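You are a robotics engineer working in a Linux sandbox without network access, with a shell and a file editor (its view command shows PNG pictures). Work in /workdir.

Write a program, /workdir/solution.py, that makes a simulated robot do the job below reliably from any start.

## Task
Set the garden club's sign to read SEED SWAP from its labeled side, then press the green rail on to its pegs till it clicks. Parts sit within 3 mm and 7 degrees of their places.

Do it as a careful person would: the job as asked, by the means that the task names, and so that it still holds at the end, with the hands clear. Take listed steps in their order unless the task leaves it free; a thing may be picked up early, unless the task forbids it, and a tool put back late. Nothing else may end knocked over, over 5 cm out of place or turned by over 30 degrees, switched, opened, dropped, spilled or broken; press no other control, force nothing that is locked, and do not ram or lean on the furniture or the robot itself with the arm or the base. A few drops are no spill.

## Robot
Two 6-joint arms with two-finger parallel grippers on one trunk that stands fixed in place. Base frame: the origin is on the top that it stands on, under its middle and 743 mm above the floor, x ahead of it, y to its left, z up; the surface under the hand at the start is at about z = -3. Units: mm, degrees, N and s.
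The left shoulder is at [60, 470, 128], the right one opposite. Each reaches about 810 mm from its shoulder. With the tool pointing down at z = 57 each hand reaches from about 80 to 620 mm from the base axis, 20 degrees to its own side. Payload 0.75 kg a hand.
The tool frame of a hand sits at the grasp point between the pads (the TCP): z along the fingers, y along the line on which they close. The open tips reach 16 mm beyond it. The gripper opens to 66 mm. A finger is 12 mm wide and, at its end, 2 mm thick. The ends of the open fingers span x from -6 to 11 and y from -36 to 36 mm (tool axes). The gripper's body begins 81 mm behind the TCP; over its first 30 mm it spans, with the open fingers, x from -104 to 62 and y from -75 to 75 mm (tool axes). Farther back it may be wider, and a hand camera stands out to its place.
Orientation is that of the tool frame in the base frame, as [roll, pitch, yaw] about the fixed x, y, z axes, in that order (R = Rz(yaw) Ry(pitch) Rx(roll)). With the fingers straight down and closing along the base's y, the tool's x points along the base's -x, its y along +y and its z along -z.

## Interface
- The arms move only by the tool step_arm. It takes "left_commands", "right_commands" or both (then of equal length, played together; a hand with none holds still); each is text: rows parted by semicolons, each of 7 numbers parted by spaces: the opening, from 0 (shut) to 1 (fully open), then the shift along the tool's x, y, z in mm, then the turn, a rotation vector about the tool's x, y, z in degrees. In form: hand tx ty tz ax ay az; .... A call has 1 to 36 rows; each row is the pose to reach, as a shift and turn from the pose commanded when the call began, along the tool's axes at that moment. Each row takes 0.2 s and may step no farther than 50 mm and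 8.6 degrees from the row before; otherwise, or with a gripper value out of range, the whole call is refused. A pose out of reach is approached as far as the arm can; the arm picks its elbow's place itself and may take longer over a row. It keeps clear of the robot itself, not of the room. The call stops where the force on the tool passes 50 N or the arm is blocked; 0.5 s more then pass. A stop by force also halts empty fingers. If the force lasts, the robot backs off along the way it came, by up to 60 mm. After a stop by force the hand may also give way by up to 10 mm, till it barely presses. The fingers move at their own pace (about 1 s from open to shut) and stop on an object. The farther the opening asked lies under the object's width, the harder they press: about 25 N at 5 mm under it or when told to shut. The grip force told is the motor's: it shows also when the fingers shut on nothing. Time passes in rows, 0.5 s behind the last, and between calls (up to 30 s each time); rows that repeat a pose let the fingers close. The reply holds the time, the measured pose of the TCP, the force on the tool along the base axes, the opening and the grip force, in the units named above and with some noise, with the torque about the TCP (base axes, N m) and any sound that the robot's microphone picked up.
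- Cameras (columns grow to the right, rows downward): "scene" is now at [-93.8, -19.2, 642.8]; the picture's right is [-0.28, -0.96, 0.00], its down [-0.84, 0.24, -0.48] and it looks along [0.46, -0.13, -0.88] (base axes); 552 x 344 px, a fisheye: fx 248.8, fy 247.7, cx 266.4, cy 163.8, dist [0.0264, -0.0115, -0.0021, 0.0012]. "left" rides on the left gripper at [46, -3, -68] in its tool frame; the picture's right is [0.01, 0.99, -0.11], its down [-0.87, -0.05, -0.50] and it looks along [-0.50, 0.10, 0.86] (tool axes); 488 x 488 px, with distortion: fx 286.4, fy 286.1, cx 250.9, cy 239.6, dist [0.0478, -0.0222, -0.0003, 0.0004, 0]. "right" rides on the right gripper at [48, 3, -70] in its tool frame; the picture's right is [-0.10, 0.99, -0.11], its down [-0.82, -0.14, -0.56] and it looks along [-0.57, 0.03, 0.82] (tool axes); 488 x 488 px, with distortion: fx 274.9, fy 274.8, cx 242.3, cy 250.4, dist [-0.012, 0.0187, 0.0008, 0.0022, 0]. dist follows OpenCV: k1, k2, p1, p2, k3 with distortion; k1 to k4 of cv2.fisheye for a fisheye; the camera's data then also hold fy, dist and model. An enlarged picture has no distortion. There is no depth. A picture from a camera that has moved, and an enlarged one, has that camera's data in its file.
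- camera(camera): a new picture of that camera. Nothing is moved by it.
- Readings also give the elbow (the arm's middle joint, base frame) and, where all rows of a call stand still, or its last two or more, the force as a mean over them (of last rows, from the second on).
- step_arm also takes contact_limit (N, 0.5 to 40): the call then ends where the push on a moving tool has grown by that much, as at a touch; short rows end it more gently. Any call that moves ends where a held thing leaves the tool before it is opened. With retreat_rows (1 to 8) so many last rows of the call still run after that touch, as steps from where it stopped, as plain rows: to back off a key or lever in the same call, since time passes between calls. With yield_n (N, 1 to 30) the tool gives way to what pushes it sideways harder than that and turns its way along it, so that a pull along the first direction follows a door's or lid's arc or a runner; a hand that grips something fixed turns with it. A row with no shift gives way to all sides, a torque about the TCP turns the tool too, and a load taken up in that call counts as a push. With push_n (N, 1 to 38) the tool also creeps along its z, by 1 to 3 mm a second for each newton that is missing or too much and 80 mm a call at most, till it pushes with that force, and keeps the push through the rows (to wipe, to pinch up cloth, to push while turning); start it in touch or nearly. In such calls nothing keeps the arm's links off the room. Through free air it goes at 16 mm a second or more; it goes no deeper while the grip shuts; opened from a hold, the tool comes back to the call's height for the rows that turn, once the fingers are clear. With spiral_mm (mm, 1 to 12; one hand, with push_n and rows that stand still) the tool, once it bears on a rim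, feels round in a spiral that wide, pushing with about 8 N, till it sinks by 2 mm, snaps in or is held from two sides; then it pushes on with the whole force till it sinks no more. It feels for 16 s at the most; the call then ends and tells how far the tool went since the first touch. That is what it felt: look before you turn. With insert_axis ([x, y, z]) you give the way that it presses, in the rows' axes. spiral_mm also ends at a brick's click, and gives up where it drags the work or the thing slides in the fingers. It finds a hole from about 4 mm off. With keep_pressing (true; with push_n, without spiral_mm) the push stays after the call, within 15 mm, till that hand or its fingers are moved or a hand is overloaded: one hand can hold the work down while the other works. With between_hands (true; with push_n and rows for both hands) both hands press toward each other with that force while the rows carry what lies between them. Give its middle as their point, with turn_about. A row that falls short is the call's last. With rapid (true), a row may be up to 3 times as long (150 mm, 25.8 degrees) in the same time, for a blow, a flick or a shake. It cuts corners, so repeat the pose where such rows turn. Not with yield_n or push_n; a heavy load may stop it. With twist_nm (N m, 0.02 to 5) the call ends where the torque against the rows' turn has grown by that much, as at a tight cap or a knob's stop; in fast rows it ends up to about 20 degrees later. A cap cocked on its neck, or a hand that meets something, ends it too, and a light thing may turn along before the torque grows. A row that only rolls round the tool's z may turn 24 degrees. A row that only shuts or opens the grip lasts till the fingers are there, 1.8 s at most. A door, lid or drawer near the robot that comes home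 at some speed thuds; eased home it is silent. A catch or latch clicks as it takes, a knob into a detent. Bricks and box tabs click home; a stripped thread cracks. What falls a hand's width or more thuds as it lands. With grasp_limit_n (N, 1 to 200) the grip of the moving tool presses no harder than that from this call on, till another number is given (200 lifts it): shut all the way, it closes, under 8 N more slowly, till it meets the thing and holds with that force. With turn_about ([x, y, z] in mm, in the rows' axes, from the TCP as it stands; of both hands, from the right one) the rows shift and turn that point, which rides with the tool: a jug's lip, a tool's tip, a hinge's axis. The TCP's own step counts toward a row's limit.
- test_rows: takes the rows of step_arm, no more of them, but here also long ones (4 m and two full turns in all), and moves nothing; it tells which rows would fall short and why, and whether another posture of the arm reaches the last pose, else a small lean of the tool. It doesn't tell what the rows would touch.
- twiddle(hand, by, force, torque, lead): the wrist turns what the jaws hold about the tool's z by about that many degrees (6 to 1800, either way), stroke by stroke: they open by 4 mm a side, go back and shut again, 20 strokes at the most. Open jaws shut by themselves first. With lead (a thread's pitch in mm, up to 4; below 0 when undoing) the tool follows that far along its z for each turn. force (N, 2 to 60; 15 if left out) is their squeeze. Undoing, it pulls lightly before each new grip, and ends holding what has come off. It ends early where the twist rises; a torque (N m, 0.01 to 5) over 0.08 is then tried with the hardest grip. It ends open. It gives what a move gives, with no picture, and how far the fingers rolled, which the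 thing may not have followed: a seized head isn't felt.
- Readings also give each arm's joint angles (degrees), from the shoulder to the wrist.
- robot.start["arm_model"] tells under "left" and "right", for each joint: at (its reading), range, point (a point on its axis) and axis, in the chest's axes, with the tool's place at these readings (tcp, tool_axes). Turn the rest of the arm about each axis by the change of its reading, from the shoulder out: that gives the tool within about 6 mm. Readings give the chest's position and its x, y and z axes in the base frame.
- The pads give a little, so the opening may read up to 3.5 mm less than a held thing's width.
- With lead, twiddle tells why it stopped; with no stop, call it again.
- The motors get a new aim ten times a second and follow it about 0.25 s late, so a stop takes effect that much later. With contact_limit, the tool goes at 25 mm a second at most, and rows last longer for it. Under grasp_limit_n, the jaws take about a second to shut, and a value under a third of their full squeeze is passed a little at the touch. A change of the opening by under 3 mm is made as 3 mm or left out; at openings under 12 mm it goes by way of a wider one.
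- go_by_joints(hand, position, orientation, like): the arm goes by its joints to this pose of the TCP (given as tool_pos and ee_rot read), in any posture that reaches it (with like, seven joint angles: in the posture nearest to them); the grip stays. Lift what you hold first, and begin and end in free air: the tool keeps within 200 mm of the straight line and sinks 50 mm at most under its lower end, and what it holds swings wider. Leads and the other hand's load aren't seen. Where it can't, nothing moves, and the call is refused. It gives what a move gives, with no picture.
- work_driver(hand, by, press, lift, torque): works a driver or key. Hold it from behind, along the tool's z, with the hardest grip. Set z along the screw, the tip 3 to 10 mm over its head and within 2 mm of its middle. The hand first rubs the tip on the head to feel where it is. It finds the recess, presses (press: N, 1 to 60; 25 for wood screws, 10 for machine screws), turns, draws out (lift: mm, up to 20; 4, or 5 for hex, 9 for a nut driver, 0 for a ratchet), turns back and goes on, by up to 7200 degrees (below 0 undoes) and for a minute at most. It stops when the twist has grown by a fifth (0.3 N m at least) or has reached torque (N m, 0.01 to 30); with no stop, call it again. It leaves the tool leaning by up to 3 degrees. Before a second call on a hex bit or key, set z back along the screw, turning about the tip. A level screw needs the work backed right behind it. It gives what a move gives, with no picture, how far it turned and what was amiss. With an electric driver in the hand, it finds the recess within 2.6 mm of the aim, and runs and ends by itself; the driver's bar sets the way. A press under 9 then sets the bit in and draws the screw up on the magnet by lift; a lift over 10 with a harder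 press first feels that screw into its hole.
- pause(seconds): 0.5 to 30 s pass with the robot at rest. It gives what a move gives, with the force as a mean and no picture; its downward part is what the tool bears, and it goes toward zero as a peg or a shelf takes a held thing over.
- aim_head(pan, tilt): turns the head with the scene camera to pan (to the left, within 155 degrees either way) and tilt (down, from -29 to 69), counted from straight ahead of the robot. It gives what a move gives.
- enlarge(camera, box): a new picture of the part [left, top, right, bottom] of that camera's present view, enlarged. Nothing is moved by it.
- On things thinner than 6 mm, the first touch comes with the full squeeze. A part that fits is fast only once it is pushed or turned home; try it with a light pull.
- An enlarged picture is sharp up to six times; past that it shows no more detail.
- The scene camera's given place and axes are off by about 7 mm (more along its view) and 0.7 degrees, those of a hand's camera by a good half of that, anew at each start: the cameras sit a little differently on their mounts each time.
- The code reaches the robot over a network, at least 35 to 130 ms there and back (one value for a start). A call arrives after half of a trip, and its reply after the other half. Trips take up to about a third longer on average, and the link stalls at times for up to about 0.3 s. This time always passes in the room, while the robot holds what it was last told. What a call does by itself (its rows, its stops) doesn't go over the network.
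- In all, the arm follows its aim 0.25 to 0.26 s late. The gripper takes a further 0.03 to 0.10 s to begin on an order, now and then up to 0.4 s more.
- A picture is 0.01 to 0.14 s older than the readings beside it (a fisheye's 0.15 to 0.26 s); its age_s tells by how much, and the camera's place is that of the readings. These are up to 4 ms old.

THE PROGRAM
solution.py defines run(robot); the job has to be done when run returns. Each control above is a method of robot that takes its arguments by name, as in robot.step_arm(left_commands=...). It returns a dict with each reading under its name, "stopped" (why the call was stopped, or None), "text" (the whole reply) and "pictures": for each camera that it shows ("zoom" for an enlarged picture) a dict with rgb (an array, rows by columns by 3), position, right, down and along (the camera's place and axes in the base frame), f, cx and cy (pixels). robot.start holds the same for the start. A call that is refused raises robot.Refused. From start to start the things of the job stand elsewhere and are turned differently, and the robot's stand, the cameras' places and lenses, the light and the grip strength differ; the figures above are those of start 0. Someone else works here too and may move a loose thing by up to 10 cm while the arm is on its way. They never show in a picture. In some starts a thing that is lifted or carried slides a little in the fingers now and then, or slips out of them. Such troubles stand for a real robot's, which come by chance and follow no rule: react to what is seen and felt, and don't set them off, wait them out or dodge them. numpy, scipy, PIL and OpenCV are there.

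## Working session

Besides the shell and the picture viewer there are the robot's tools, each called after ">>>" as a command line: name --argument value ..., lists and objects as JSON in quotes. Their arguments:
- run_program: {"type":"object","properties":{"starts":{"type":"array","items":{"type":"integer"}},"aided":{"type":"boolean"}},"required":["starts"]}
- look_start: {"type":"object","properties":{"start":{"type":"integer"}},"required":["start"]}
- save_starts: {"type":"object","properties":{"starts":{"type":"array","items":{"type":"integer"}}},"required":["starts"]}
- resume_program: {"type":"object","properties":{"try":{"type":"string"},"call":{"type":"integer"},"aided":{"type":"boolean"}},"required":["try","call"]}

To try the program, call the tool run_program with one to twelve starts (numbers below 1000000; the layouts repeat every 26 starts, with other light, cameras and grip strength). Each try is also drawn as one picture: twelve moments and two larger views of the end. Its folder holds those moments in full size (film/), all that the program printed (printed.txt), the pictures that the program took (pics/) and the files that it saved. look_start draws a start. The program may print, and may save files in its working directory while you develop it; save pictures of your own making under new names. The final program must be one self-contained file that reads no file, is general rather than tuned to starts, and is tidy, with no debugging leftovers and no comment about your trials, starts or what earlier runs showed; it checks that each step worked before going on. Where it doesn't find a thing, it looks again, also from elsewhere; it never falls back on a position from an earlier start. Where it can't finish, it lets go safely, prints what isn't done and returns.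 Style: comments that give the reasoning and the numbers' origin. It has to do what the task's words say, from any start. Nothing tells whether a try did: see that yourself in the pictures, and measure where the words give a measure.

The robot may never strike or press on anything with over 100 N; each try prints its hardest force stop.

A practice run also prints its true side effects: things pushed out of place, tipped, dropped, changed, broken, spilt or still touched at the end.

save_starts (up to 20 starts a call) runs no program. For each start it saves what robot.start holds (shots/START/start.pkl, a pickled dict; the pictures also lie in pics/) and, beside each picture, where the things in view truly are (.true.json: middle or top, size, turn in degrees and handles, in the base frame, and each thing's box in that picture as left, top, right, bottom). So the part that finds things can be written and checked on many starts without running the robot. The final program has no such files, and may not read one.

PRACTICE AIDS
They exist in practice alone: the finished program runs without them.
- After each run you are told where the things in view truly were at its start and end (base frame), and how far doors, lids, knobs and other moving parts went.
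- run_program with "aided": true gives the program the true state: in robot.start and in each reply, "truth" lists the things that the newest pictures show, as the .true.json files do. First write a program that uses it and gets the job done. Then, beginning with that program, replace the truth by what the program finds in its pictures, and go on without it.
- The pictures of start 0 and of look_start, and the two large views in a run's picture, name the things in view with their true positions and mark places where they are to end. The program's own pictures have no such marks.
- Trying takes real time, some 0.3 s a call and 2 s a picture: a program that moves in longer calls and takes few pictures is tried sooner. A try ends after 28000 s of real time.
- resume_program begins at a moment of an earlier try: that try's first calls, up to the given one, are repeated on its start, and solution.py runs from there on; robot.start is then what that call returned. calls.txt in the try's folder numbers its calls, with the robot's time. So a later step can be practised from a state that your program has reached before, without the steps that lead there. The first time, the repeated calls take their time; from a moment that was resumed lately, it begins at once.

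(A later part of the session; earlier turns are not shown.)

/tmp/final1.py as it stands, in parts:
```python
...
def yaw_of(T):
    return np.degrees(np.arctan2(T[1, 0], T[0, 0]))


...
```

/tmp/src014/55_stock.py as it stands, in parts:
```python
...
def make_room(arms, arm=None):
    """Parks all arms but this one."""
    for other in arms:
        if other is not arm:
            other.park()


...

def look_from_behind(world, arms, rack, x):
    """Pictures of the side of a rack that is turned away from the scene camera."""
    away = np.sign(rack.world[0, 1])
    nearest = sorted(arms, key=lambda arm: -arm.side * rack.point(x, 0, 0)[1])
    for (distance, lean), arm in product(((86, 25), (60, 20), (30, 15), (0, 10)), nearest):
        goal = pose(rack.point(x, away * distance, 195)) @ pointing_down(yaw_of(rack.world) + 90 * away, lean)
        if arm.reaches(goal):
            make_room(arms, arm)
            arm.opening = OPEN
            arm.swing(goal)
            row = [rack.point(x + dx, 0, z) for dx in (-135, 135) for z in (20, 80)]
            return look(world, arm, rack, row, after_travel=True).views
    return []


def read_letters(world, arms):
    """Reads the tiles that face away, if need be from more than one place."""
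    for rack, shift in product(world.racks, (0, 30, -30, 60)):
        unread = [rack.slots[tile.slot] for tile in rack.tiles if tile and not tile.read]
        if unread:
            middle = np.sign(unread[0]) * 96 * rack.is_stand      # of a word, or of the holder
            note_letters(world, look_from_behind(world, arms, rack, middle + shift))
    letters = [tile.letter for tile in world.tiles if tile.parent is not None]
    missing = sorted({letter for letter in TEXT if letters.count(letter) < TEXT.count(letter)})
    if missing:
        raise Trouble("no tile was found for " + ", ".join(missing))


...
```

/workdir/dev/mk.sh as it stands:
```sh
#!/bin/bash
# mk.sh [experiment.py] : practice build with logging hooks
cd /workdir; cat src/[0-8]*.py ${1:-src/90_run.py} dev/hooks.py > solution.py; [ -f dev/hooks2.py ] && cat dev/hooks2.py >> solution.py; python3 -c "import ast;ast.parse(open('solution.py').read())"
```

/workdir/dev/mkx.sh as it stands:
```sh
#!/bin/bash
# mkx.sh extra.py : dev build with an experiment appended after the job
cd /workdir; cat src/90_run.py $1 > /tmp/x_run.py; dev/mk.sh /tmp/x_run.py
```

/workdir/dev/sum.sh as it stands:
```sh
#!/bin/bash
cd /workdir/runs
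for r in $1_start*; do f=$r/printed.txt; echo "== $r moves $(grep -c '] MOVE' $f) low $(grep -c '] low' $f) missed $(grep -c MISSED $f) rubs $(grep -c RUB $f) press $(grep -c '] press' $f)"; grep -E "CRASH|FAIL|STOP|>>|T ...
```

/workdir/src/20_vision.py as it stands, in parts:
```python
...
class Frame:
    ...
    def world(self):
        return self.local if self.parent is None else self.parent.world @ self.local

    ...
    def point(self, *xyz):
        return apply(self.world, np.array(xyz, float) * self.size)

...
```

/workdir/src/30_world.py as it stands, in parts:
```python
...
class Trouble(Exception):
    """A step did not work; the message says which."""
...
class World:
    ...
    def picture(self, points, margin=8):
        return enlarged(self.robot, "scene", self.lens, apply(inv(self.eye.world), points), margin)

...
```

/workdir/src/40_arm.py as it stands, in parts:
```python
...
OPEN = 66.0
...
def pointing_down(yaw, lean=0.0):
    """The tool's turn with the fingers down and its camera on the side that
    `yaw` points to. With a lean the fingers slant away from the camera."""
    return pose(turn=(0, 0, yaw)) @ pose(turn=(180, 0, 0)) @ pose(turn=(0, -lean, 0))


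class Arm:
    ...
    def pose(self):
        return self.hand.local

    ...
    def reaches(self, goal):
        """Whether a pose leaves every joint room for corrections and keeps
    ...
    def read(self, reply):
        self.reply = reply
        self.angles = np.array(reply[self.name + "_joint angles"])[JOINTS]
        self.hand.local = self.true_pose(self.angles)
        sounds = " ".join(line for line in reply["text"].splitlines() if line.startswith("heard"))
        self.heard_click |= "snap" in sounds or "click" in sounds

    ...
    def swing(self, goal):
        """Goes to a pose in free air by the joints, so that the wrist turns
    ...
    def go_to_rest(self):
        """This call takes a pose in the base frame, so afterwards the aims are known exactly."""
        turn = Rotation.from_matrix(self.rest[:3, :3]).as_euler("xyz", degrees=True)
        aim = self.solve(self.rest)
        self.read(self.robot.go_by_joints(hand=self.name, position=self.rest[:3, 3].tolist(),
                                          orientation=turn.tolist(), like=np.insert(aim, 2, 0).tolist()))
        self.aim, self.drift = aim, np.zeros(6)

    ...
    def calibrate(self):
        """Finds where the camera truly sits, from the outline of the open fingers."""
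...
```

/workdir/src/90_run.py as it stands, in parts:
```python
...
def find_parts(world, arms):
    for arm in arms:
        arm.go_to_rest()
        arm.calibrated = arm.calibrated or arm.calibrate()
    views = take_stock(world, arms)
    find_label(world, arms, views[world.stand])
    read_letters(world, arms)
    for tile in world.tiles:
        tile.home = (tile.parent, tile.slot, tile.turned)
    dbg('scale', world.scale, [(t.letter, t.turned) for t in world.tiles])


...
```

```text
truly, at the start (base frame, mm): sign stand middle [147.0, -14.0, 37.0], turned -87.0 degrees; letter p tile middle [295.0, 168.0, 30.0], turned -87.0 degrees; letter e tile middle [300.0, -111.0, 30.0], turned 104.0 degrees; letter s tile middle [299.0, 113.0, 30.0], turned -86.0 degrees; letter w tile middle [282.0, 331.0, 30.0], turned 92.0 degrees; letter d tile middle [340.0, -269.0, 30.0], turned -76.0 degrees; letter s tile middle [353.0, -322.0, 30.0], turned 103.0 degrees; letter a tile middle [286.0, 276.0, 30.0], turned -86.0 degrees; letter e tile middle [327.0, -217.0, 30.0], turned -76.0 degrees; top rail middle [402.0, -79.0, 0.0], turned 99.0 degrees; letter b tile middle [291.0, 222.0, 30.0], turned -86.0 degrees; letter r tile middle [313.0, -164.0, 30.0], turned -76.0 degrees; letter holder middle [291.0, 222.0, 1.0], turned -86.0 degrees; letter holder middle [327.0, -217.0, 1.0], turned -76.0 degrees
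truly, at the end (base frame, mm): sign stand middle [147.0, -14.0, 37.0], turned -87.0 degrees; letter p tile middle [156.0, -169.0, 38.0], turned -87.0 degrees; letter e tile middle [140.0, 99.0, 38.0], turned -87.0 degrees; letter s tile middle [138.0, 140.0, 38.0], turned -87.0 degrees; letter w tile middle [151.0, -87.0, 38.0], turned -87.0 degrees; letter d tile middle [145.0, 18.0, 38.0], turned -87.0 degrees; letter s tile middle [148.0, -46.0, 38.0], turned -87.0 degrees; letter a tile middle [153.0, -128.0, 38.0], turned -87.0 degrees; letter e tile middle [143.0, 58.0, 38.0], turned -87.0 degrees; top rail middle [147.0, -14.0, 79.0], turned 93.0 degrees; letter b tile middle [289.0, 224.0, 30.0], turned -85.0 degrees; letter holder middle [289.0, 224.0, 1.0], turned -85.0 degrees; letter holder middle [326.0, -217.0, 1.0], turned -76.0 degrees; letter r tile middle [312.0, -164.0, 30.0], turned -76.0 degrees
                                                                                                                                                                                                                                                                                                                                                                                                                                                                                                                                                                                                                                                                                                                                                                                                                                                                                                                                                                                                                                                                                                                                                                                                                                                                                                                                                                                                                                                                                                                         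                                                                                                                                                                                                                                                                                                                                                                                                                                                                                                                                                                                                                                                                                                                                                                                                                                                                                                                                                                                                                                                                         .

start 350: the program ran to its end; ended at 493 s after 413 calls; force stops 0; side effects: none; picture: runs/033_start350/film.png
truly, at the start (base frame, mm): sign stand middle [126.0, 105.0, 42.0], turned 91.0 degrees; letter p tile middle [265.0, 130.0, 35.0], turned -88.0 degrees; letter e tile middle [292.0, -72.0, 35.0], turned 89.0 degrees; letter s tile middle [260.0, 246.0, 35.0], turned 92.0 degrees; letter w tile middle [258.0, 304.0, 35.0], turned 92.0 degrees; letter d tile middle [267.0, 73.0, 35.0], turned -87.0 degrees; letter s tile middle [289.0, -246.0, 35.0], turned -91.0 degrees; letter a tile middle [290.0, -188.0, 35.0], turned -91.0 degrees; letter e tile middle [289.0, -304.0, 35.0], turned 87.0 degrees; top rail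 middle [406.0, 0.0, 3.0], turned -86.0 degrees; letter r tile middle [291.0, -130.0, 35.0], turned -91.0 degrees; letter b tile middle [263.0, 188.0, 35.0], turned -88.0 degrees; letter holder middle [290.0, -188.0, 4.0], turned -91.0 degrees; letter holder middle [263.0, 188.0, 4.0], turned -88.0 degrees
truly, at the end (base frame, mm): sign stand middle [126.0, 105.0, 42.0], turned 91.0 degrees; letter p tile middle [123.0, 270.0, 43.0], turned 91.0 degrees; letter e tile middle [128.0, -16.0, 43.0], turned 91.0 degrees; letter s tile middle [125.0, 140.0, 43.0], turned 91.0 degrees; letter w tile middle [124.0, 183.0, 43.0], turned 91.0 degrees; letter d tile middle [126.0, 71.0, 43.0], turned 91.0 degrees; letter s tile middle [129.0, -60.0, 43.0], turned 91.0 degrees; letter a tile middle [124.0, 227.0, 43.0], turned 91.0 degrees; letter e tile middle [127.0, 28.0, 43.0], turned 90.0 degrees; top rail middle [126.0, 105.0, 87.0], turned -89.0 degrees; letter b tile middle [263.0, 188.0, 35.0], turned -88.0 degrees; letter holder middle [263.0, 188.0, 4.0], turned -88.0 degrees; letter holder middle [290.0, -189.0, 4.0], turned -91.0 degrees; letter r tile middle [291.0, -131.0, 35.0], turned -91.0 degrees
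                                                                                                                                                                                                                                                                                                                                                                                                                                                                                                                                                                                                                                                                                                                                                                                                                                                                                                                                                                                                                                                                                                                                                                                                                                                                                                                                                                                                                                                                                                                                                                                                                                                                                                                                                                                                                                                                                                                                                                                                                                                                                                                                                                                                                                                                                                                                                                                                                                                                                                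                                                                                                  .

start 406: the program ran to its end; ended at 439 s after 361 calls; force stops 0; side effects: none; picture: runs/033_start406/film.png
truly, at the start (base frame, mm): sign stand middle [163.0, -60.0, 40.0], turned -90.0 degrees; letter p tile middle [271.0, 79.0, 33.0], turned -95.0 degrees; letter e tile middle [276.0, 189.0, 33.0], turned -90.0 degrees; letter s tile middle [278.0, 244.0, 33.0], turned -92.0 degrees; letter w tile middle [299.0, -175.0, 33.0], turned -93.0 degrees; letter d tile middle [291.0, -285.0, 33.0], turned -94.0 degrees; letter s tile middle [287.0, -340.0, 33.0], turned -93.0 degrees; letter a tile middle [269.0, 24.0, 33.0], turned -93.0 degrees; letter e tile middle [283.0, -395.0, 33.0], turned 86.0 degrees; top rail middle [407.0, -193.0, 3.0], turned 81.0 degrees; letter r tile middle [295.0, -230.0, 33.0], turned -94.0 degrees; letter holder middle [291.0, -285.0, 4.0], turned -94.0 degrees; letter b tile middle [273.0, 134.0, 33.0], turned -92.0 degrees; letter holder middle [273.0, 134.0, 4.0], turned -92.0 degrees
truly, at the end (base frame, mm): sign stand middle [163.0, -58.0, 40.0], turned -90.0 degrees; letter p tile middle [164.0, -215.0, 41.0], turned -90.0 degrees; letter e tile middle [163.0, 16.0, 41.0], turned -89.0 degrees; letter s tile middle [162.0, 99.0, 41.0], turned -90.0 degrees; letter w tile middle [164.0, -132.0, 41.0], turned -89.0 degrees; letter d tile middle [163.0, -25.0, 41.0], turned -90.0 degrees; letter s tile middle [164.0, -90.0, 41.0], turned -90.0 degrees; letter a tile middle [164.0, -173.0, 41.0], turned -90.0 degrees; letter e tile middle [162.0, 58.0, 41.0], turned -90.0 degrees; top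 rail middle [163.0, -58.0, 83.0], turned 90.0 degrees; letter holder middle [291.0, -285.0, 4.0], turned -94.0 degrees; letter r tile middle [295.0, -230.0, 33.0], turned -94.0 degrees; letter b tile middle [273.0, 133.0, 33.0], turned -92.0 degrees; letter holder middle [273.0, 133.0, 4.0], turned -92.0 degrees
                                                                                                                                                                                                                                                                                                                                                                                                                                                                                                                                                                                                                                                                                                                                                                                                                                                                                                                                                                                                                                                                                                                                                                                                                                                                                                                                                                                                                                                                                                                                                                                                                                                                                                                                                                                                                                                                                                                                                                                                                                                                                                                                                                     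                                                                                                                                                                                                                                                                                                                                                                                                                             .

start 304: the program ran to its end; ended at 556 s after 400 calls; force stops 0; side effects: none; picture: runs/033_start304/film.png
truly, at the start (base frame, mm): sign stand middle [117.0, -19.0, 41.0], turned 84.0 degrees; letter p tile middle [299.0, 117.0, 35.0], turned 85.0 degrees; letter e tile middle [319.0, 273.0, 35.0], turned 83.0 degrees; letter s tile middle [306.0, 169.0, 35.0], turned 83.0 degrees; letter w tile middle [325.0, 325.0, 35.0], turned -95.0 degrees; letter d tile middle [279.0, -32.0, 35.0], turned 82.0 degrees; letter s tile middle [251.0, -240.0, 35.0], turned 82.0 degrees; letter a tile middle [265.0, -136.0, 35.0], turned -100.0 degrees; letter e tile middle [258.0, -188.0, 35.0], turned -98.0 degrees; top rail middle [406.0, -191.0, 6.0], turned -81.0 degrees; letter b tile middle [312.0, 221.0, 35.0], turned -97.0 degrees; letter r tile middle [272.0, -84.0, 35.0], turned -98.0 degrees; letter holder middle [312.0, 221.0, 7.0], turned -97.0 degrees; letter holder middle [265.0, -136.0, 7.0], turned -98.0 degrees
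truly, at the end (base frame, mm): sign stand middle [117.0, -20.0, 41.0], turned 83.0 degrees; letter p tile middle [134.0, 129.0, 43.0], turned 84.0 degrees; letter e tile middle [110.0, -90.0, 43.0], turned 83.0 degrees; letter s tile middle [121.0, 10.0, 43.0], turned 83.0 degrees; letter w tile middle [125.0, 50.0, 43.0], turned 83.0 degrees; letter d tile middle [114.0, -51.0, 43.0], turned 84.0 degrees; letter s tile middle [100.0, -169.0, 43.0], turned 83.0 degrees; letter a tile middle [130.0, 89.0, 43.0], turned 83.0 degrees; letter e tile middle [105.0, -130.0, 43.0], turned 83.0 degrees; top rail middle [117.0, -20.0, 82.0], turned -96.0 degrees; letter b tile middle [312.0, 222.0, 35.0], turned -97.0 degrees; letter holder middle [312.0, 222.0, 7.0], turned -97.0 degrees; letter holder middle [265.0, -137.0, 7.0], turned -98.0 degrees
                                                                                                                                                                                                                                                                                                                                                                                                                                                                                                                                                                                                                                                                                                                                                                                                                                                                                                                                                                                                                                                                                                                                                                                                                                                                                                                                                                                                                                                                                                                                                                                                   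                                                                                                                                                                                                                                                                                                                                                                                                                                                                                                                                                                                                                                                                                                                                                                                                                                                                                                                                                                                               .

start 397: the program ran to its end; ended at 542 s after 434 calls; force stops 0; side effects: none; picture: runs/033_start397/film.png
truly, at the start (base frame, mm): sign stand middle [142.0, -88.0, 40.0], turned 91.0 degrees; letter p tile middle [293.0, -194.0, 34.0], turned -95.0 degrees; letter e tile middle [305.0, -86.0, 34.0], turned -95.0 degrees; letter s tile middle [294.0, 69.0, 34.0], turned 94.0 degrees; letter w tile middle [287.0, -248.0, 34.0], turned -95.0 degrees; letter d tile middle [289.0, 232.0, 34.0], turned 92.0 degrees; letter s tile middle [280.0, -301.0, 34.0], turned -99.0 degrees; letter a tile middle [292.0, 123.0, 34.0], turned 90.0 degrees; letter e tile middle [288.0, 286.0, 34.0], turned -90.0 degrees; top rail middle [389.0, -147.0, 3.0], turned -97.0 degrees; letter b tile middle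 [291.0, 178.0, 34.0], turned -88.0 degrees; letter r tile middle [299.0, -140.0, 34.0], turned -97.0 degrees; letter holder middle [291.0, 178.0, 4.0], turned -88.0 degrees; letter holder middle [293.0, -194.0, 4.0], turned -97.0 degrees
truly, at the end (base frame, mm): sign stand middle [142.0, -89.0, 40.0], turned 91.0 degrees; letter p tile middle [138.0, 65.0, 41.0], turned 92.0 degrees; letter e tile middle [144.0, -202.0, 41.0], turned 91.0 degrees; letter s tile middle [141.0, -57.0, 41.0], turned 91.0 degrees; letter w tile middle [140.0, -16.0, 41.0], turned 92.0 degrees; letter d tile middle [142.0, -121.0, 41.0], turned 91.0 degrees; letter s tile middle [145.0, -243.0, 41.0], turned 91.0 degrees; letter a tile middle [140.0, 25.0, 41.0], turned 91.0 degrees; letter e tile middle [143.0, -162.0, 41.0], turned 92.0 degrees; top rail middle [142.0, -89.0, 82.0], turned -89.0 degrees; letter holder middle [292.0, -194.0, 4.0], turned -97.0 degrees; letter b tile middle [290.0, 179.0, 34.0], turned -88.0 degrees; letter holder middle [290.0, 179.0, 4.0], turned -88.0 degrees; letter r tile middle [299.0, -140.0, 34.0], turned -97.0 degrees
                                                                                                                                                                                                                                                                                                                                                                                                                                                                                                                                                                                                                                                                                                                                                                                                                                                                                                                                                                                                                                                                                                                                                                                                                                                                               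                                                                                                                                                                                                                                                                                                                                                                                                                                                                                                                                                                                                                                                                                                                                                                                                                                                                                                                                                                                                                                                                                                                                                                                                                                                                                                                   .

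start 381: the program ran to its end; ended at 475 s after 376 calls; force stops 0; side effects: none; picture: runs/033_start381/film.png
truly, at the start (base frame, mm): sign stand middle [158.0, -44.0, 43.0], turned -80.0 degrees; letter p tile middle [313.0, -237.0, 36.0], turned -100.0 degrees; letter e tile middle [320.0, 147.0, 36.0], turned 95.0 degrees; letter s tile middle [329.0, -121.0, 36.0], turned 82.0 degrees; letter w tile middle [314.0, 205.0, 36.0], turned -85.0 degrees; letter d tile middle [297.0, -354.0, 36.0], turned -98.0 degrees; letter s tile middle [331.0, 30.0, 36.0], turned 96.0 degrees; letter a tile middle [305.0, -296.0, 36.0], turned -100.0 degrees; letter e tile middle [336.0, -29.0, 36.0], turned -84.0 degrees; top rail middle [407.0, -104.0, 3.0], turned -95.0 degrees; letter r tile middle [321.0, -179.0, 36.0], turned -98.0 degrees; letter b tile middle [325.0, 88.0, 36.0], turned -85.0 degrees; letter holder middle [313.0, -237.0, 4.0], turned -98.0 degrees; letter holder middle [325.0, 88.0, 4.0], turned -85.0 degrees
truly, at the end (base frame, mm): sign stand middle [158.0, -44.0, 43.0], turned -80.0 degrees; letter p tile middle [189.0, -209.0, 44.0], turned -80.0 degrees; letter e tile middle [136.0, 77.0, 44.0], turned -80.0 degrees; letter s tile middle [165.0, -78.0, 44.0], turned -80.0 degrees; letter w tile middle [173.0, -122.0, 44.0], turned -80.0 degrees; letter d tile middle [152.0, -10.0, 44.0], turned -80.0 degrees; letter s tile middle [128.0, 120.0, 44.0], turned -80.0 degrees; letter a tile middle [180.0, -165.0, 44.0], turned -80.0 degrees; letter e tile middle [144.0, 33.0, 44.0], turned -80.0 degrees; top rail middle [158.0, -44.0, 88.0], turned -80.0 degrees; letter holder middle [312.0, -238.0, 4.0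], turned -98.0 degrees; letter r tile middle [321.0, -180.0, 36.0], turned -98.0 degrees
                                                                                                                                                                                                                                                                                                                                                                                                                                                                                                                                                                                                                                                                                                                                                                                                                                                                                                                                                                                                                                                                                                                                                                                                                                                                                                                                                                                                                                                                                                                                                                                                                                                                                                                                                                                                                                                                                                                                                                                                                                                                                                                                                                                                                                                                                                                                                                                                      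                                                                                                                                                                                            .

start 323: the program ran to its end; ended at 534 s after 421 calls; force stops 0; side effects: none; picture: runs/033_start323/film.png
truly, at the start (base frame, mm): sign stand middle [162.0, -11.0, 38.0], turned 101.0 degrees; letter p tile middle [386.0, 362.0, 31.0], turned 70.0 degrees; letter e tile middle [339.0, -169.0, 31.0], turned 78.0 degrees; letter s tile middle [318.0, -275.0, 31.0], turned -102.0 degrees; letter w tile middle [368.0, 311.0, 31.0], turned -112.0 degrees; letter d tile middle [313.0, 157.0, 31.0], turned 71.0 degrees; letter s tile middle [359.0, -62.0, 31.0], turned -101.0 degrees; letter a tile middle [329.0, -222.0, 31.0], turned 79.0 degrees; letter e tile middle [331.0, 208.0, 31.0], turned -112.0 degrees; top rail middle [458.0, -94.0, 1.0], turned 86.0 degrees; letter r tile middle [349.0, -115.0, 31.0], turned -101.0 degrees; letter holder middle [339.0, -169.0, 2.0], turned -101.0 degrees; letter b tile middle [350.0, 260.0, 31.0], turned -110.0 degrees; letter holder middle [350.0, 260.0, 2.0], turned -110.0 degrees
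truly, at the end (base frame, mm): sign stand middle [162.0, -12.0, 38.0], turned 101.0 degrees; letter p tile middle [131.0, 140.0, 39.0], turned 101.0 degrees; letter e tile middle [184.0, -123.0, 39.0], turned 102.0 degrees; letter s tile middle [156.0, 20.0, 39.0], turned 101.0 degrees; letter w tile middle [147.0, 60.0, 39.0], turned 101.0 degrees; letter d tile middle [168.0, -43.0, 39.0], turned 101.0 degrees; letter s tile middle [192.0, -163.0, 39.0], turned 101.0 degrees; letter a tile middle [140.0, 100.0, 39.0], turned 101.0 degrees; letter e tile middle [176.0, -83.0, 39.0], turned 101.0 degrees; top rail middle [162.0, -12.0, 80.0], turned 101.0 degrees; letter b tile middle [348.0, 260.0, 31.0], turned -110.0 degrees; letter holder middle [348.0, 260.0, 2.0], turned -110.0 degrees; letter holder middle [338.0, -169.0, 2.0], turned -101.0 degrees
                                                                                                                                                                                                                                                                                                                                                                                                                                                                                                                                                                                                                                                                                                                                                                                                                                                                                                                                                                                                                                                                                                                                                                                                                                                                                                                                                                                                                                                                                                                                                                                      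                                                                                                                                                                                                                                                                                                                                                                                                                                                                                                                                                                                                                                                                                                                                                                                                                                                                                                                                                                                                            .
```

```bash
cd /workdir && cp old/final_024.py solution.py; n=$(ls runs | tail -1 | cut -c1-3); dev/sum.sh $n 170 8
```

```text
== 033_start304 moves 8 low 18 missed 0 rubs 3 press 8
  [393] >> heard: snap
The sign reads SEED SWAP and the rail has clicked home.
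== 033_start323 moves 8 low 25 missed 0 rubs 3 press 11
[124] SLID 0.56 0.90 [0.72 -0.14 4.17 -0.37 -1.47 0.03]
  [414] >> heard: snap
The sign reads SEED SWAP and the rail has clicked home.
== 033_start332 moves 9 low 18 missed 0 rubs 0 press 8
[102] SLID 0.69 0.89 [2.11 -0.01 -4.2 0.21 -1.05 0.22]
[274] SLID 0.65 0.78 [1.8 0.07 -4.38 0.36 -1.15 0.23]
[284] SLID 0.73 0.88 [-1.23 0.25 1.73 -0.14 -0.42 0.64]
  [385] >> heard: snap
The sign reads SEED SWAP and the rail has clicked home.
== 033_start350 moves 9 low 20 missed 0 rubs 0 press 6
[113] SLID 0.69 0.95 [-0.14 -0.01 4.17 -0.1 0.1 -0.01]
[242] SLID 0.69 1.00 [-0.35 -0.01 4.92 -0.07 0.58 0.01]
[313] SLID 0.62 0.95 [0.86 0.02 4.22 -0.09 -1 -0.02]
  [406] >> heard: snap
The sign reads SEED SWAP and the rail has clicked home.
== 033_start357 moves 9 low 22 missed 0 rubs 3 press 5
[104] SLID 0.58 0.94 [0.03 0.15 3.69 0.19 0.38 0.26]
[148] SLID 0.64 0.96 [-0.18 0.1 3.11 0.2 0.01 0.16]
[186] SLID 0.63 1.00 [-0.18 0.08 -2.01 0.14 -0.48 0.2]
[216] SLID 0.62 0.92 [0.7 0.07 4.99 0.25 -0.22 0.29]
[257] SLID 0.46 0.94 [-0.74 0.05 6.05 0.25 -0.42 0.16]
[264] SLID 0.78 0.98 [-1.18 0.25 1.69 0.09 -0.3 0.45]
  [418] >> heard: snap
The sign reads SEED SWAP and the rail has clicked home.
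== 033_start358 moves 9 low 21 missed 0 rubs 1 press 9
[62] SLID 0.57 0.95 [0.12 0 5.12 0.07 -0.25 -0.04]
[231] SLID 0.76 0.89 [0.11 0.01 0.71 0.08 0.12 -0]
  [405] >> heard: snap
The sign reads SEED SWAP and the rail has clicked home.
== 033_start372 moves 9 low 30 missed 0 rubs 0 press 4
[39] SLID 0.79 0.94 [-0.82 -0.15 2.85 -0.14 0.58 -0.2]
[177] SLID 0.61 0.83 [0.16 -0.04 0.27 -0.04 -0.18 0.2]
  [440] >> heard: snap
The sign reads SEED SWAP and the rail has clicked home.
== 033_start381 moves 8 low 15 missed 0 rubs 1 press 9
[32] SLID 0.56 0.92 [0.21 -0 8.03 0.69 0.21 0.42]
[174] SLID 0.68 1.00 [0.07 -0.06 3.18 -0.26 -0.33 -0.06]
  [369] >> heard: snap
The sign reads SEED SWAP and the rail has clicked home.
== 033_start392 moves 10 low 22 missed 0 rubs 2 press 7
  [436] >> heard: snap
The sign reads SEED SWAP and the rail has clicked home.
== 033_start397 moves 10 low 18 missed 0 rubs 1 press 8
[67] SLID 0.68 1.00 [0.41 0.04 3.29 0.2 0.72 -0.03]
[99] SLID 0.77 0.92 [-0.25 0.12 1.76 0.17 0.12 0.27]
[112] SLID 0.64 0.91 [0.09 0.06 3.74 -0.1 -1.33 -0.09]
[162] SLID 0.73 0.99 [-0.42 0.07 3.74 0.02 0.98 0.28]
[310] SLID 0.46 0.91 [1.48 0.01 2.84 0 -2.86 -0.23]
[327] SLID 0.72 0.97 [-0.1 0.08 2.94 0.06 0.07 0.31]
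  [427] >> heard: snap
The sign reads SEED SWAP and the rail has clicked home.
== 033_start405 moves 8 low 20 missed 0 rubs 2 press 14
[145] SLID 0.54 0.93 [0.58 -0.08 1.71 0.16 -1.07 0.31]
  [394] >> heard: snap
The sign reads SEED SWAP and the rail has clicked home.
== 033_start406 moves 8 low 13 missed 0 rubs 3 press 13
  [354] >> heard: snap
The sign reads SEED SWAP and the rail has clicked home.
```

```bash
cd /workdir && python3 - <<'E'
p='src/55_stock.py'; s=open(p).read()
a=s.index('def look_from_behind'); b=s.index('def read_letters')
s=s[:a]+'''def look_from_behind(world, arms, rack, x):
    """Pictures of the side of a rack that is turned away from the scene camera; none
    if no hand gets there. If the rack isn't found, two more viewpoints are tried."""
    away = np.sign(rack.world[0, 1])
    nearest = sorted(arms, key=lambda arm: -arm.side * rack.point(x, 0, 0)[1])
    goals = [pose(rack.point(x, away * distance, 195)) @ pointing_down(yaw_of(rack.world) + 90 * away, lean)
             for distance, lean in ((86, 25), (60, 20), (30, 15), (0, 10))]
    viewpoints = [(goal, arm) for goal, arm in product(goals, nearest) if arm.reaches(goal)][:3]
    row = [rack.point(x + dx, 0, z) for dx in (-135, 135) for z in (20, 80)]
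    while viewpoints:
        goal, arm = viewpoints.pop(0)
        make_room(arms, arm)
        arm.opening = OPEN
        arm.swing(goal)
        try:
            return look(world, arm, rack, row, after_travel=True).views
        except Trouble:
            if not viewpoints:
                raise
    return []


'''+s[b:]
open(p,'w').write(s)
p='src/90_run.py'; s=open(p).read()
old='''    for arm in arms:
        arm.go_to_rest()
        arm.calibrated = arm.calibrated or arm.calibrate()
'''
new='''    for arm in list(arms):
        arm.go_to_rest()
        arm.calibrated = arm.calibrated or arm.calibrate()
        # A hand that can't see would miss by millimetres. Grain alone spreads a picture's values by about 2.
        if not arm.calibrated and np.std(arm.picture()["rgb"]) < 5:
            print(f"The {arm.name} hand's pictures are blank, so that arm stays parked.")
            arms.remove(arm)
'''
assert old in s
open(p,'w').write(s.replace(old,new))
E
cat > /tmp/x_elsewhere.py <<'E'

# experiment: the first look at each rack is made to fail; only the first step is run
STEPS = STEPS[:1]
_seen = set(); _look0 = look
def look(world, arm, anchor, *a, **k):
    if anchor not in _seen:
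        _seen.add(anchor); raise Trouble("forced miss")
    return _look0(world, arm, anchor, *a, **k)
E
dev/mkx.sh /tmp/x_elsewhere.py
```

```text
(no output)
```

>>> run_program --starts '[263,267,381]' --aided true

```text
start 263: the program ran to its end; ended at 138 s after 103 calls; force stops 0; side effects: none; picture: runs/034_start263/film.png
truly, at the start (base frame, mm): sign stand middle [171.0, -80.0, 36.0], turned 78.0 degrees; letter p tile middle [328.0, 86.0, 30.0], turned -88.0 degrees; letter e tile middle [283.0, -222.0, 30.0], turned -94.0 degrees; letter s tile middle [271.0, -328.0, 30.0], turned 86.0 degrees; letter w tile middle [321.0, 247.0, 30.0], turned 92.0 degrees; letter d tile middle [323.0, 193.0, 30.0], turned 90.0 degrees; letter s tile middle [330.0, 32.0, 30.0], turned -90.0 degrees; letter a tile middle [295.0, -115.0, 30.0], turned 84.0 degrees; letter e tile middle [277.0, -275.0, 30.0], turned 82.0 degrees; top rail middle [398.0, -56.0, 0.0], turned 85.0 degrees; letter b tile middle [325.0, 139.0, 30.0], turned -88.0 degrees; letter holder middle [325.0, 139.0, 1.0], turned -88.0 degrees; letter r tile middle [289.0, -168.0, 30.0], turned -96.0 degrees; letter holder middle [283.0, -222.0, 1.0], turned -96.0 degrees
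truly, at the end (base frame, mm): sign stand middle [171.0, -80.0, 36.0], turned 78.0 degrees; letter p tile middle [328.0, 86.0, 30.0], turned -88.0 degrees; letter e tile middle [283.0, -222.0, 30.0], turned -94.0 degrees; letter s tile middle [271.0, -328.0, 30.0], turned 86.0 degrees; letter w tile middle [321.0, 247.0, 30.0], turned 92.0 degrees; letter d tile middle [323.0, 193.0, 30.0], turned 90.0 degrees; letter s tile middle [330.0, 32.0, 30.0], turned -90.0 degrees; letter a tile middle [295.0, -115.0, 30.0], turned 84.0 degrees; letter e tile middle [277.0, -275.0, 30.0], turned 82.0 degrees; top rail middle [398.0, -56.0, 0.0], turned 85.0 degrees; letter holder middle [283.0, -222.0, 1.0], turned -96.0 degrees; letter r tile middle [289.0, -168.0, 30.0], turned -96.0 degrees; letter b tile middle [325.0, 139.0, 30.0], turned -88.0 degrees; letter holder middle [325.0, 139.0, 1.0], turned -88.0 degrees
                                                                                                                                                                                                                                                                                                                                                                                                                                                                                                                                                                                                                                                                                                                                                                                                                                                                                                                                                                                                                                                                                                                                                                                                                                                                                                                                                                                                                                                                                                                             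                                                                                                                                                                                                                                                                                                                                                                                                                                                                                                                                                                                                                                                                                                                                                                                                                                                                                                                                                                                                                                                                     .

start 267: the program ran to its end; ended at 32 s after 21 calls; force stops 0; side effects: none; picture: runs/034_start267/film.png
truly, at the start (base frame, mm): sign stand middle [142.0, -88.0, 40.0], turned 91.0 degrees; letter p tile middle [293.0, -193.0, 34.0], turned -95.0 degrees; letter e tile middle [305.0, -86.0, 34.0], turned -95.0 degrees; letter s tile middle [294.0, 69.0, 34.0], turned 94.0 degrees; letter w tile middle [287.0, -247.0, 34.0], turned -95.0 degrees; letter d tile middle [289.0, 232.0, 34.0], turned 92.0 degrees; letter s tile middle [281.0, -301.0, 34.0], turned -99.0 degrees; letter a tile middle [292.0, 123.0, 34.0], turned 90.0 degrees; letter e tile middle [288.0, 286.0, 34.0], turned -90.0 degrees; top rail middle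 [389.0, -146.0, 3.0], turned -97.0 degrees; letter b tile middle [291.0, 178.0, 34.0], turned -88.0 degrees; letter r tile middle [299.0, -140.0, 34.0], turned -97.0 degrees; letter holder middle [291.0, 178.0, 4.0], turned -88.0 degrees; letter holder middle [293.0, -193.0, 4.0], turned -97.0 degrees
truly, at the end (base frame, mm): sign stand middle [142.0, -88.0, 40.0], turned 91.0 degrees; letter p tile middle [293.0, -193.0, 34.0], turned -95.0 degrees; letter e tile middle [305.0, -86.0, 34.0], turned -95.0 degrees; letter s tile middle [294.0, 69.0, 34.0], turned 94.0 degrees; letter w tile middle [287.0, -247.0, 34.0], turned -95.0 degrees; letter d tile middle [289.0, 232.0, 34.0], turned 92.0 degrees; letter s tile middle [281.0, -301.0, 34.0], turned -99.0 degrees; letter a tile middle [292.0, 123.0, 34.0], turned 90.0 degrees; letter e tile middle [288.0, 286.0, 34.0], turned -90.0 degrees; top rail middle [389.0, -146.0, 3.0], turned -97.0 degrees; letter b tile middle [291.0, 178.0, 34.0], turned -88.0 degrees; letter holder middle [291.0, 178.0, 4.0], turned -88.0 degrees; letter r tile middle [299.0, -140.0, 34.0], turned -97.0 degrees; letter holder middle [293.0, -193.0, 4.0], turned -97.0 degrees
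                                                                                                                                                                                                                                                                                                                                                                                                                                                                                                                                                                                                                                                                                                                                                                                                                                                                                                                                                                                                                                                                                                                                                                                                                                                                                                                                                                                                                                                                                                                                                                                                                                                                                                                                                                                                                                                                                                                                                                                                                                                                                                                                                                                                                                                                                                                                                                                                                                                                                                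                                                                                                  .

start 381: the program ran to its end; ended at 32 s after 21 calls; force stops 0; side effects: none; picture: runs/034_start381/film.png
truly, at the start (base frame, mm): sign stand middle [158.0, -44.0, 43.0], turned -80.0 degrees; letter p tile middle [313.0, -237.0, 36.0], turned -100.0 degrees; letter e tile middle [320.0, 147.0, 36.0], turned 95.0 degrees; letter s tile middle [329.0, -121.0, 36.0], turned 82.0 degrees; letter w tile middle [314.0, 205.0, 36.0], turned -85.0 degrees; letter d tile middle [297.0, -354.0, 36.0], turned -98.0 degrees; letter s tile middle [331.0, 30.0, 36.0], turned 96.0 degrees; letter a tile middle [305.0, -296.0, 36.0], turned -100.0 degrees; letter e tile middle [336.0, -29.0, 36.0], turned -84.0 degrees; top rail middle [407.0, -104.0, 3.0], turned -95.0 degrees; letter r tile middle [321.0, -179.0, 36.0], turned -98.0 degrees; letter b tile middle [325.0, 88.0, 36.0], turned -85.0 degrees; letter holder middle [313.0, -237.0, 4.0], turned -98.0 degrees; letter holder middle [325.0, 88.0, 4.0], turned -85.0 degrees
truly, at the end (base frame, mm): sign stand middle [158.0, -44.0, 43.0], turned -80.0 degrees; letter p tile middle [313.0, -237.0, 36.0], turned -100.0 degrees; letter e tile middle [320.0, 147.0, 36.0], turned 95.0 degrees; letter s tile middle [329.0, -121.0, 36.0], turned 82.0 degrees; letter w tile middle [314.0, 205.0, 36.0], turned -85.0 degrees; letter d tile middle [297.0, -354.0, 36.0], turned -98.0 degrees; letter s tile middle [331.0, 30.0, 36.0], turned 96.0 degrees; letter a tile middle [305.0, -296.0, 36.0], turned -100.0 degrees; letter e tile middle [336.0, -29.0, 36.0], turned -84.0 degrees; top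 rail middle [407.0, -104.0, 3.0], turned -95.0 degrees; letter r tile middle [321.0, -179.0, 36.0], turned -98.0 degrees; letter holder middle [313.0, -237.0, 4.0], turned -98.0 degrees; letter b tile middle [325.0, 88.0, 36.0], turned -85.0 degrees; letter holder middle [325.0, 88.0, 4.0], turned -85.0 degrees
                                                                                                                                                                                                                                                                                                                                                                                                                                                                                                                                                                                                                                                                                                                                                                                                                                                                                                                                                                                                                                                                                                                                                                                                                                                                                                                                                                                                                                                                                                                                                                                                                                                                                                                                                                                                                                                                                                                                                                                                                                                                                                                                                                      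                                                                                                                                                                                                                                                                                                                                                                                                                            .
```

```bash
cd /workdir && dev/final.sh; n=$(ls runs | tail -1 | cut -c1-3); for r in runs/${n}_*; do echo == $r; grep -v warmth $r/printed.txt | cut -c1-220 | head -30; done
```

```text
1727 lines; long: []
blank runs []
== runs/034_start263
The left hand's pictures are blank, so that arm stays parked.
[14] LOOK FAILED forced miss []
[17] look r [-1.7 -1.4 2.2 -0.7 -1.9 -0] 0.95 260 x1
[18] LOOK FAILED forced miss []
[21] look r [-0.4 -1.2 2.3 -0.1 -0.1 0.1] 0.88 282 x1
Trying to find the parts: no tile was found for D, W
[37] look r [-1.4 -2.4 2.6 -1.1 -1.7 0.3] 0.97 267 x1
Trying to find the parts: no tile was found for D, W
[53] look r [-1.2 -2.5 2.3 -1.1 -1.7 0.3] 0.98 275 x1
Trying to find the parts: no tile was found for D, W
[69] look r [-0.8 -2.3 2.5 -1.2 -1.7 0.3] 0.98 271 x1
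Trying to find the parts: no tile was found for D, W
[85] look r [-1.2 -2.3 2.3 -1.2 -1.7 0.3] 0.98 274 x1
Trying to find the parts: no tile was found for D, W
[101] look r [-1.1 -2.4 2.9 -1.1 -1.8 0.3] 0.97 272 x1
Trying to find the parts: no tile was found for D, W
Not done: find the parts
cpu 33 s                                                                                                                                                                                                                    
== runs/034_start267
[12] LOOK FAILED forced miss []
[15] look r [2.6 -16.8 2.1 -0.8 1.8 2] 0.98 250 x2
[18] LOOK FAILED forced miss []
[21] look l [-4.1 -21.1 -5 2.1 -5 -0.6] 0.93 291 x2
[21] scale 0.9576371166305561 [('E', False), ('R', False), ('P', False), ('W', False), ('S', False), ('E', False), ('D', True), ('B', False), ('A', True), ('S', True)]
The sign reads SEED SWAP and the rail has clicked home.
cpu 3 s                                                                                                                                                                                                                     
== runs/034_start381
[12] LOOK FAILED forced miss []
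[15] look l [-4.5 4.4 4.8 -0.6 2.7 -0.9] 0.91 241 x2
[18] LOOK FAILED forced miss []
[21] look r [-6.8 -0.4 6.5 3.9 3.3 -1.5] 0.94 274 x2
[21] scale 1.0354819959756478 [('W', False), ('E', True), ('B', False), ('S', True), ('E', False), ('S', True), ('R', False), ('P', False), ('A', False), ('D', False)]
The sign reads SEED SWAP and the rail has clicked home.
cpu 4 s                                                                                                                                                                                                                     
```

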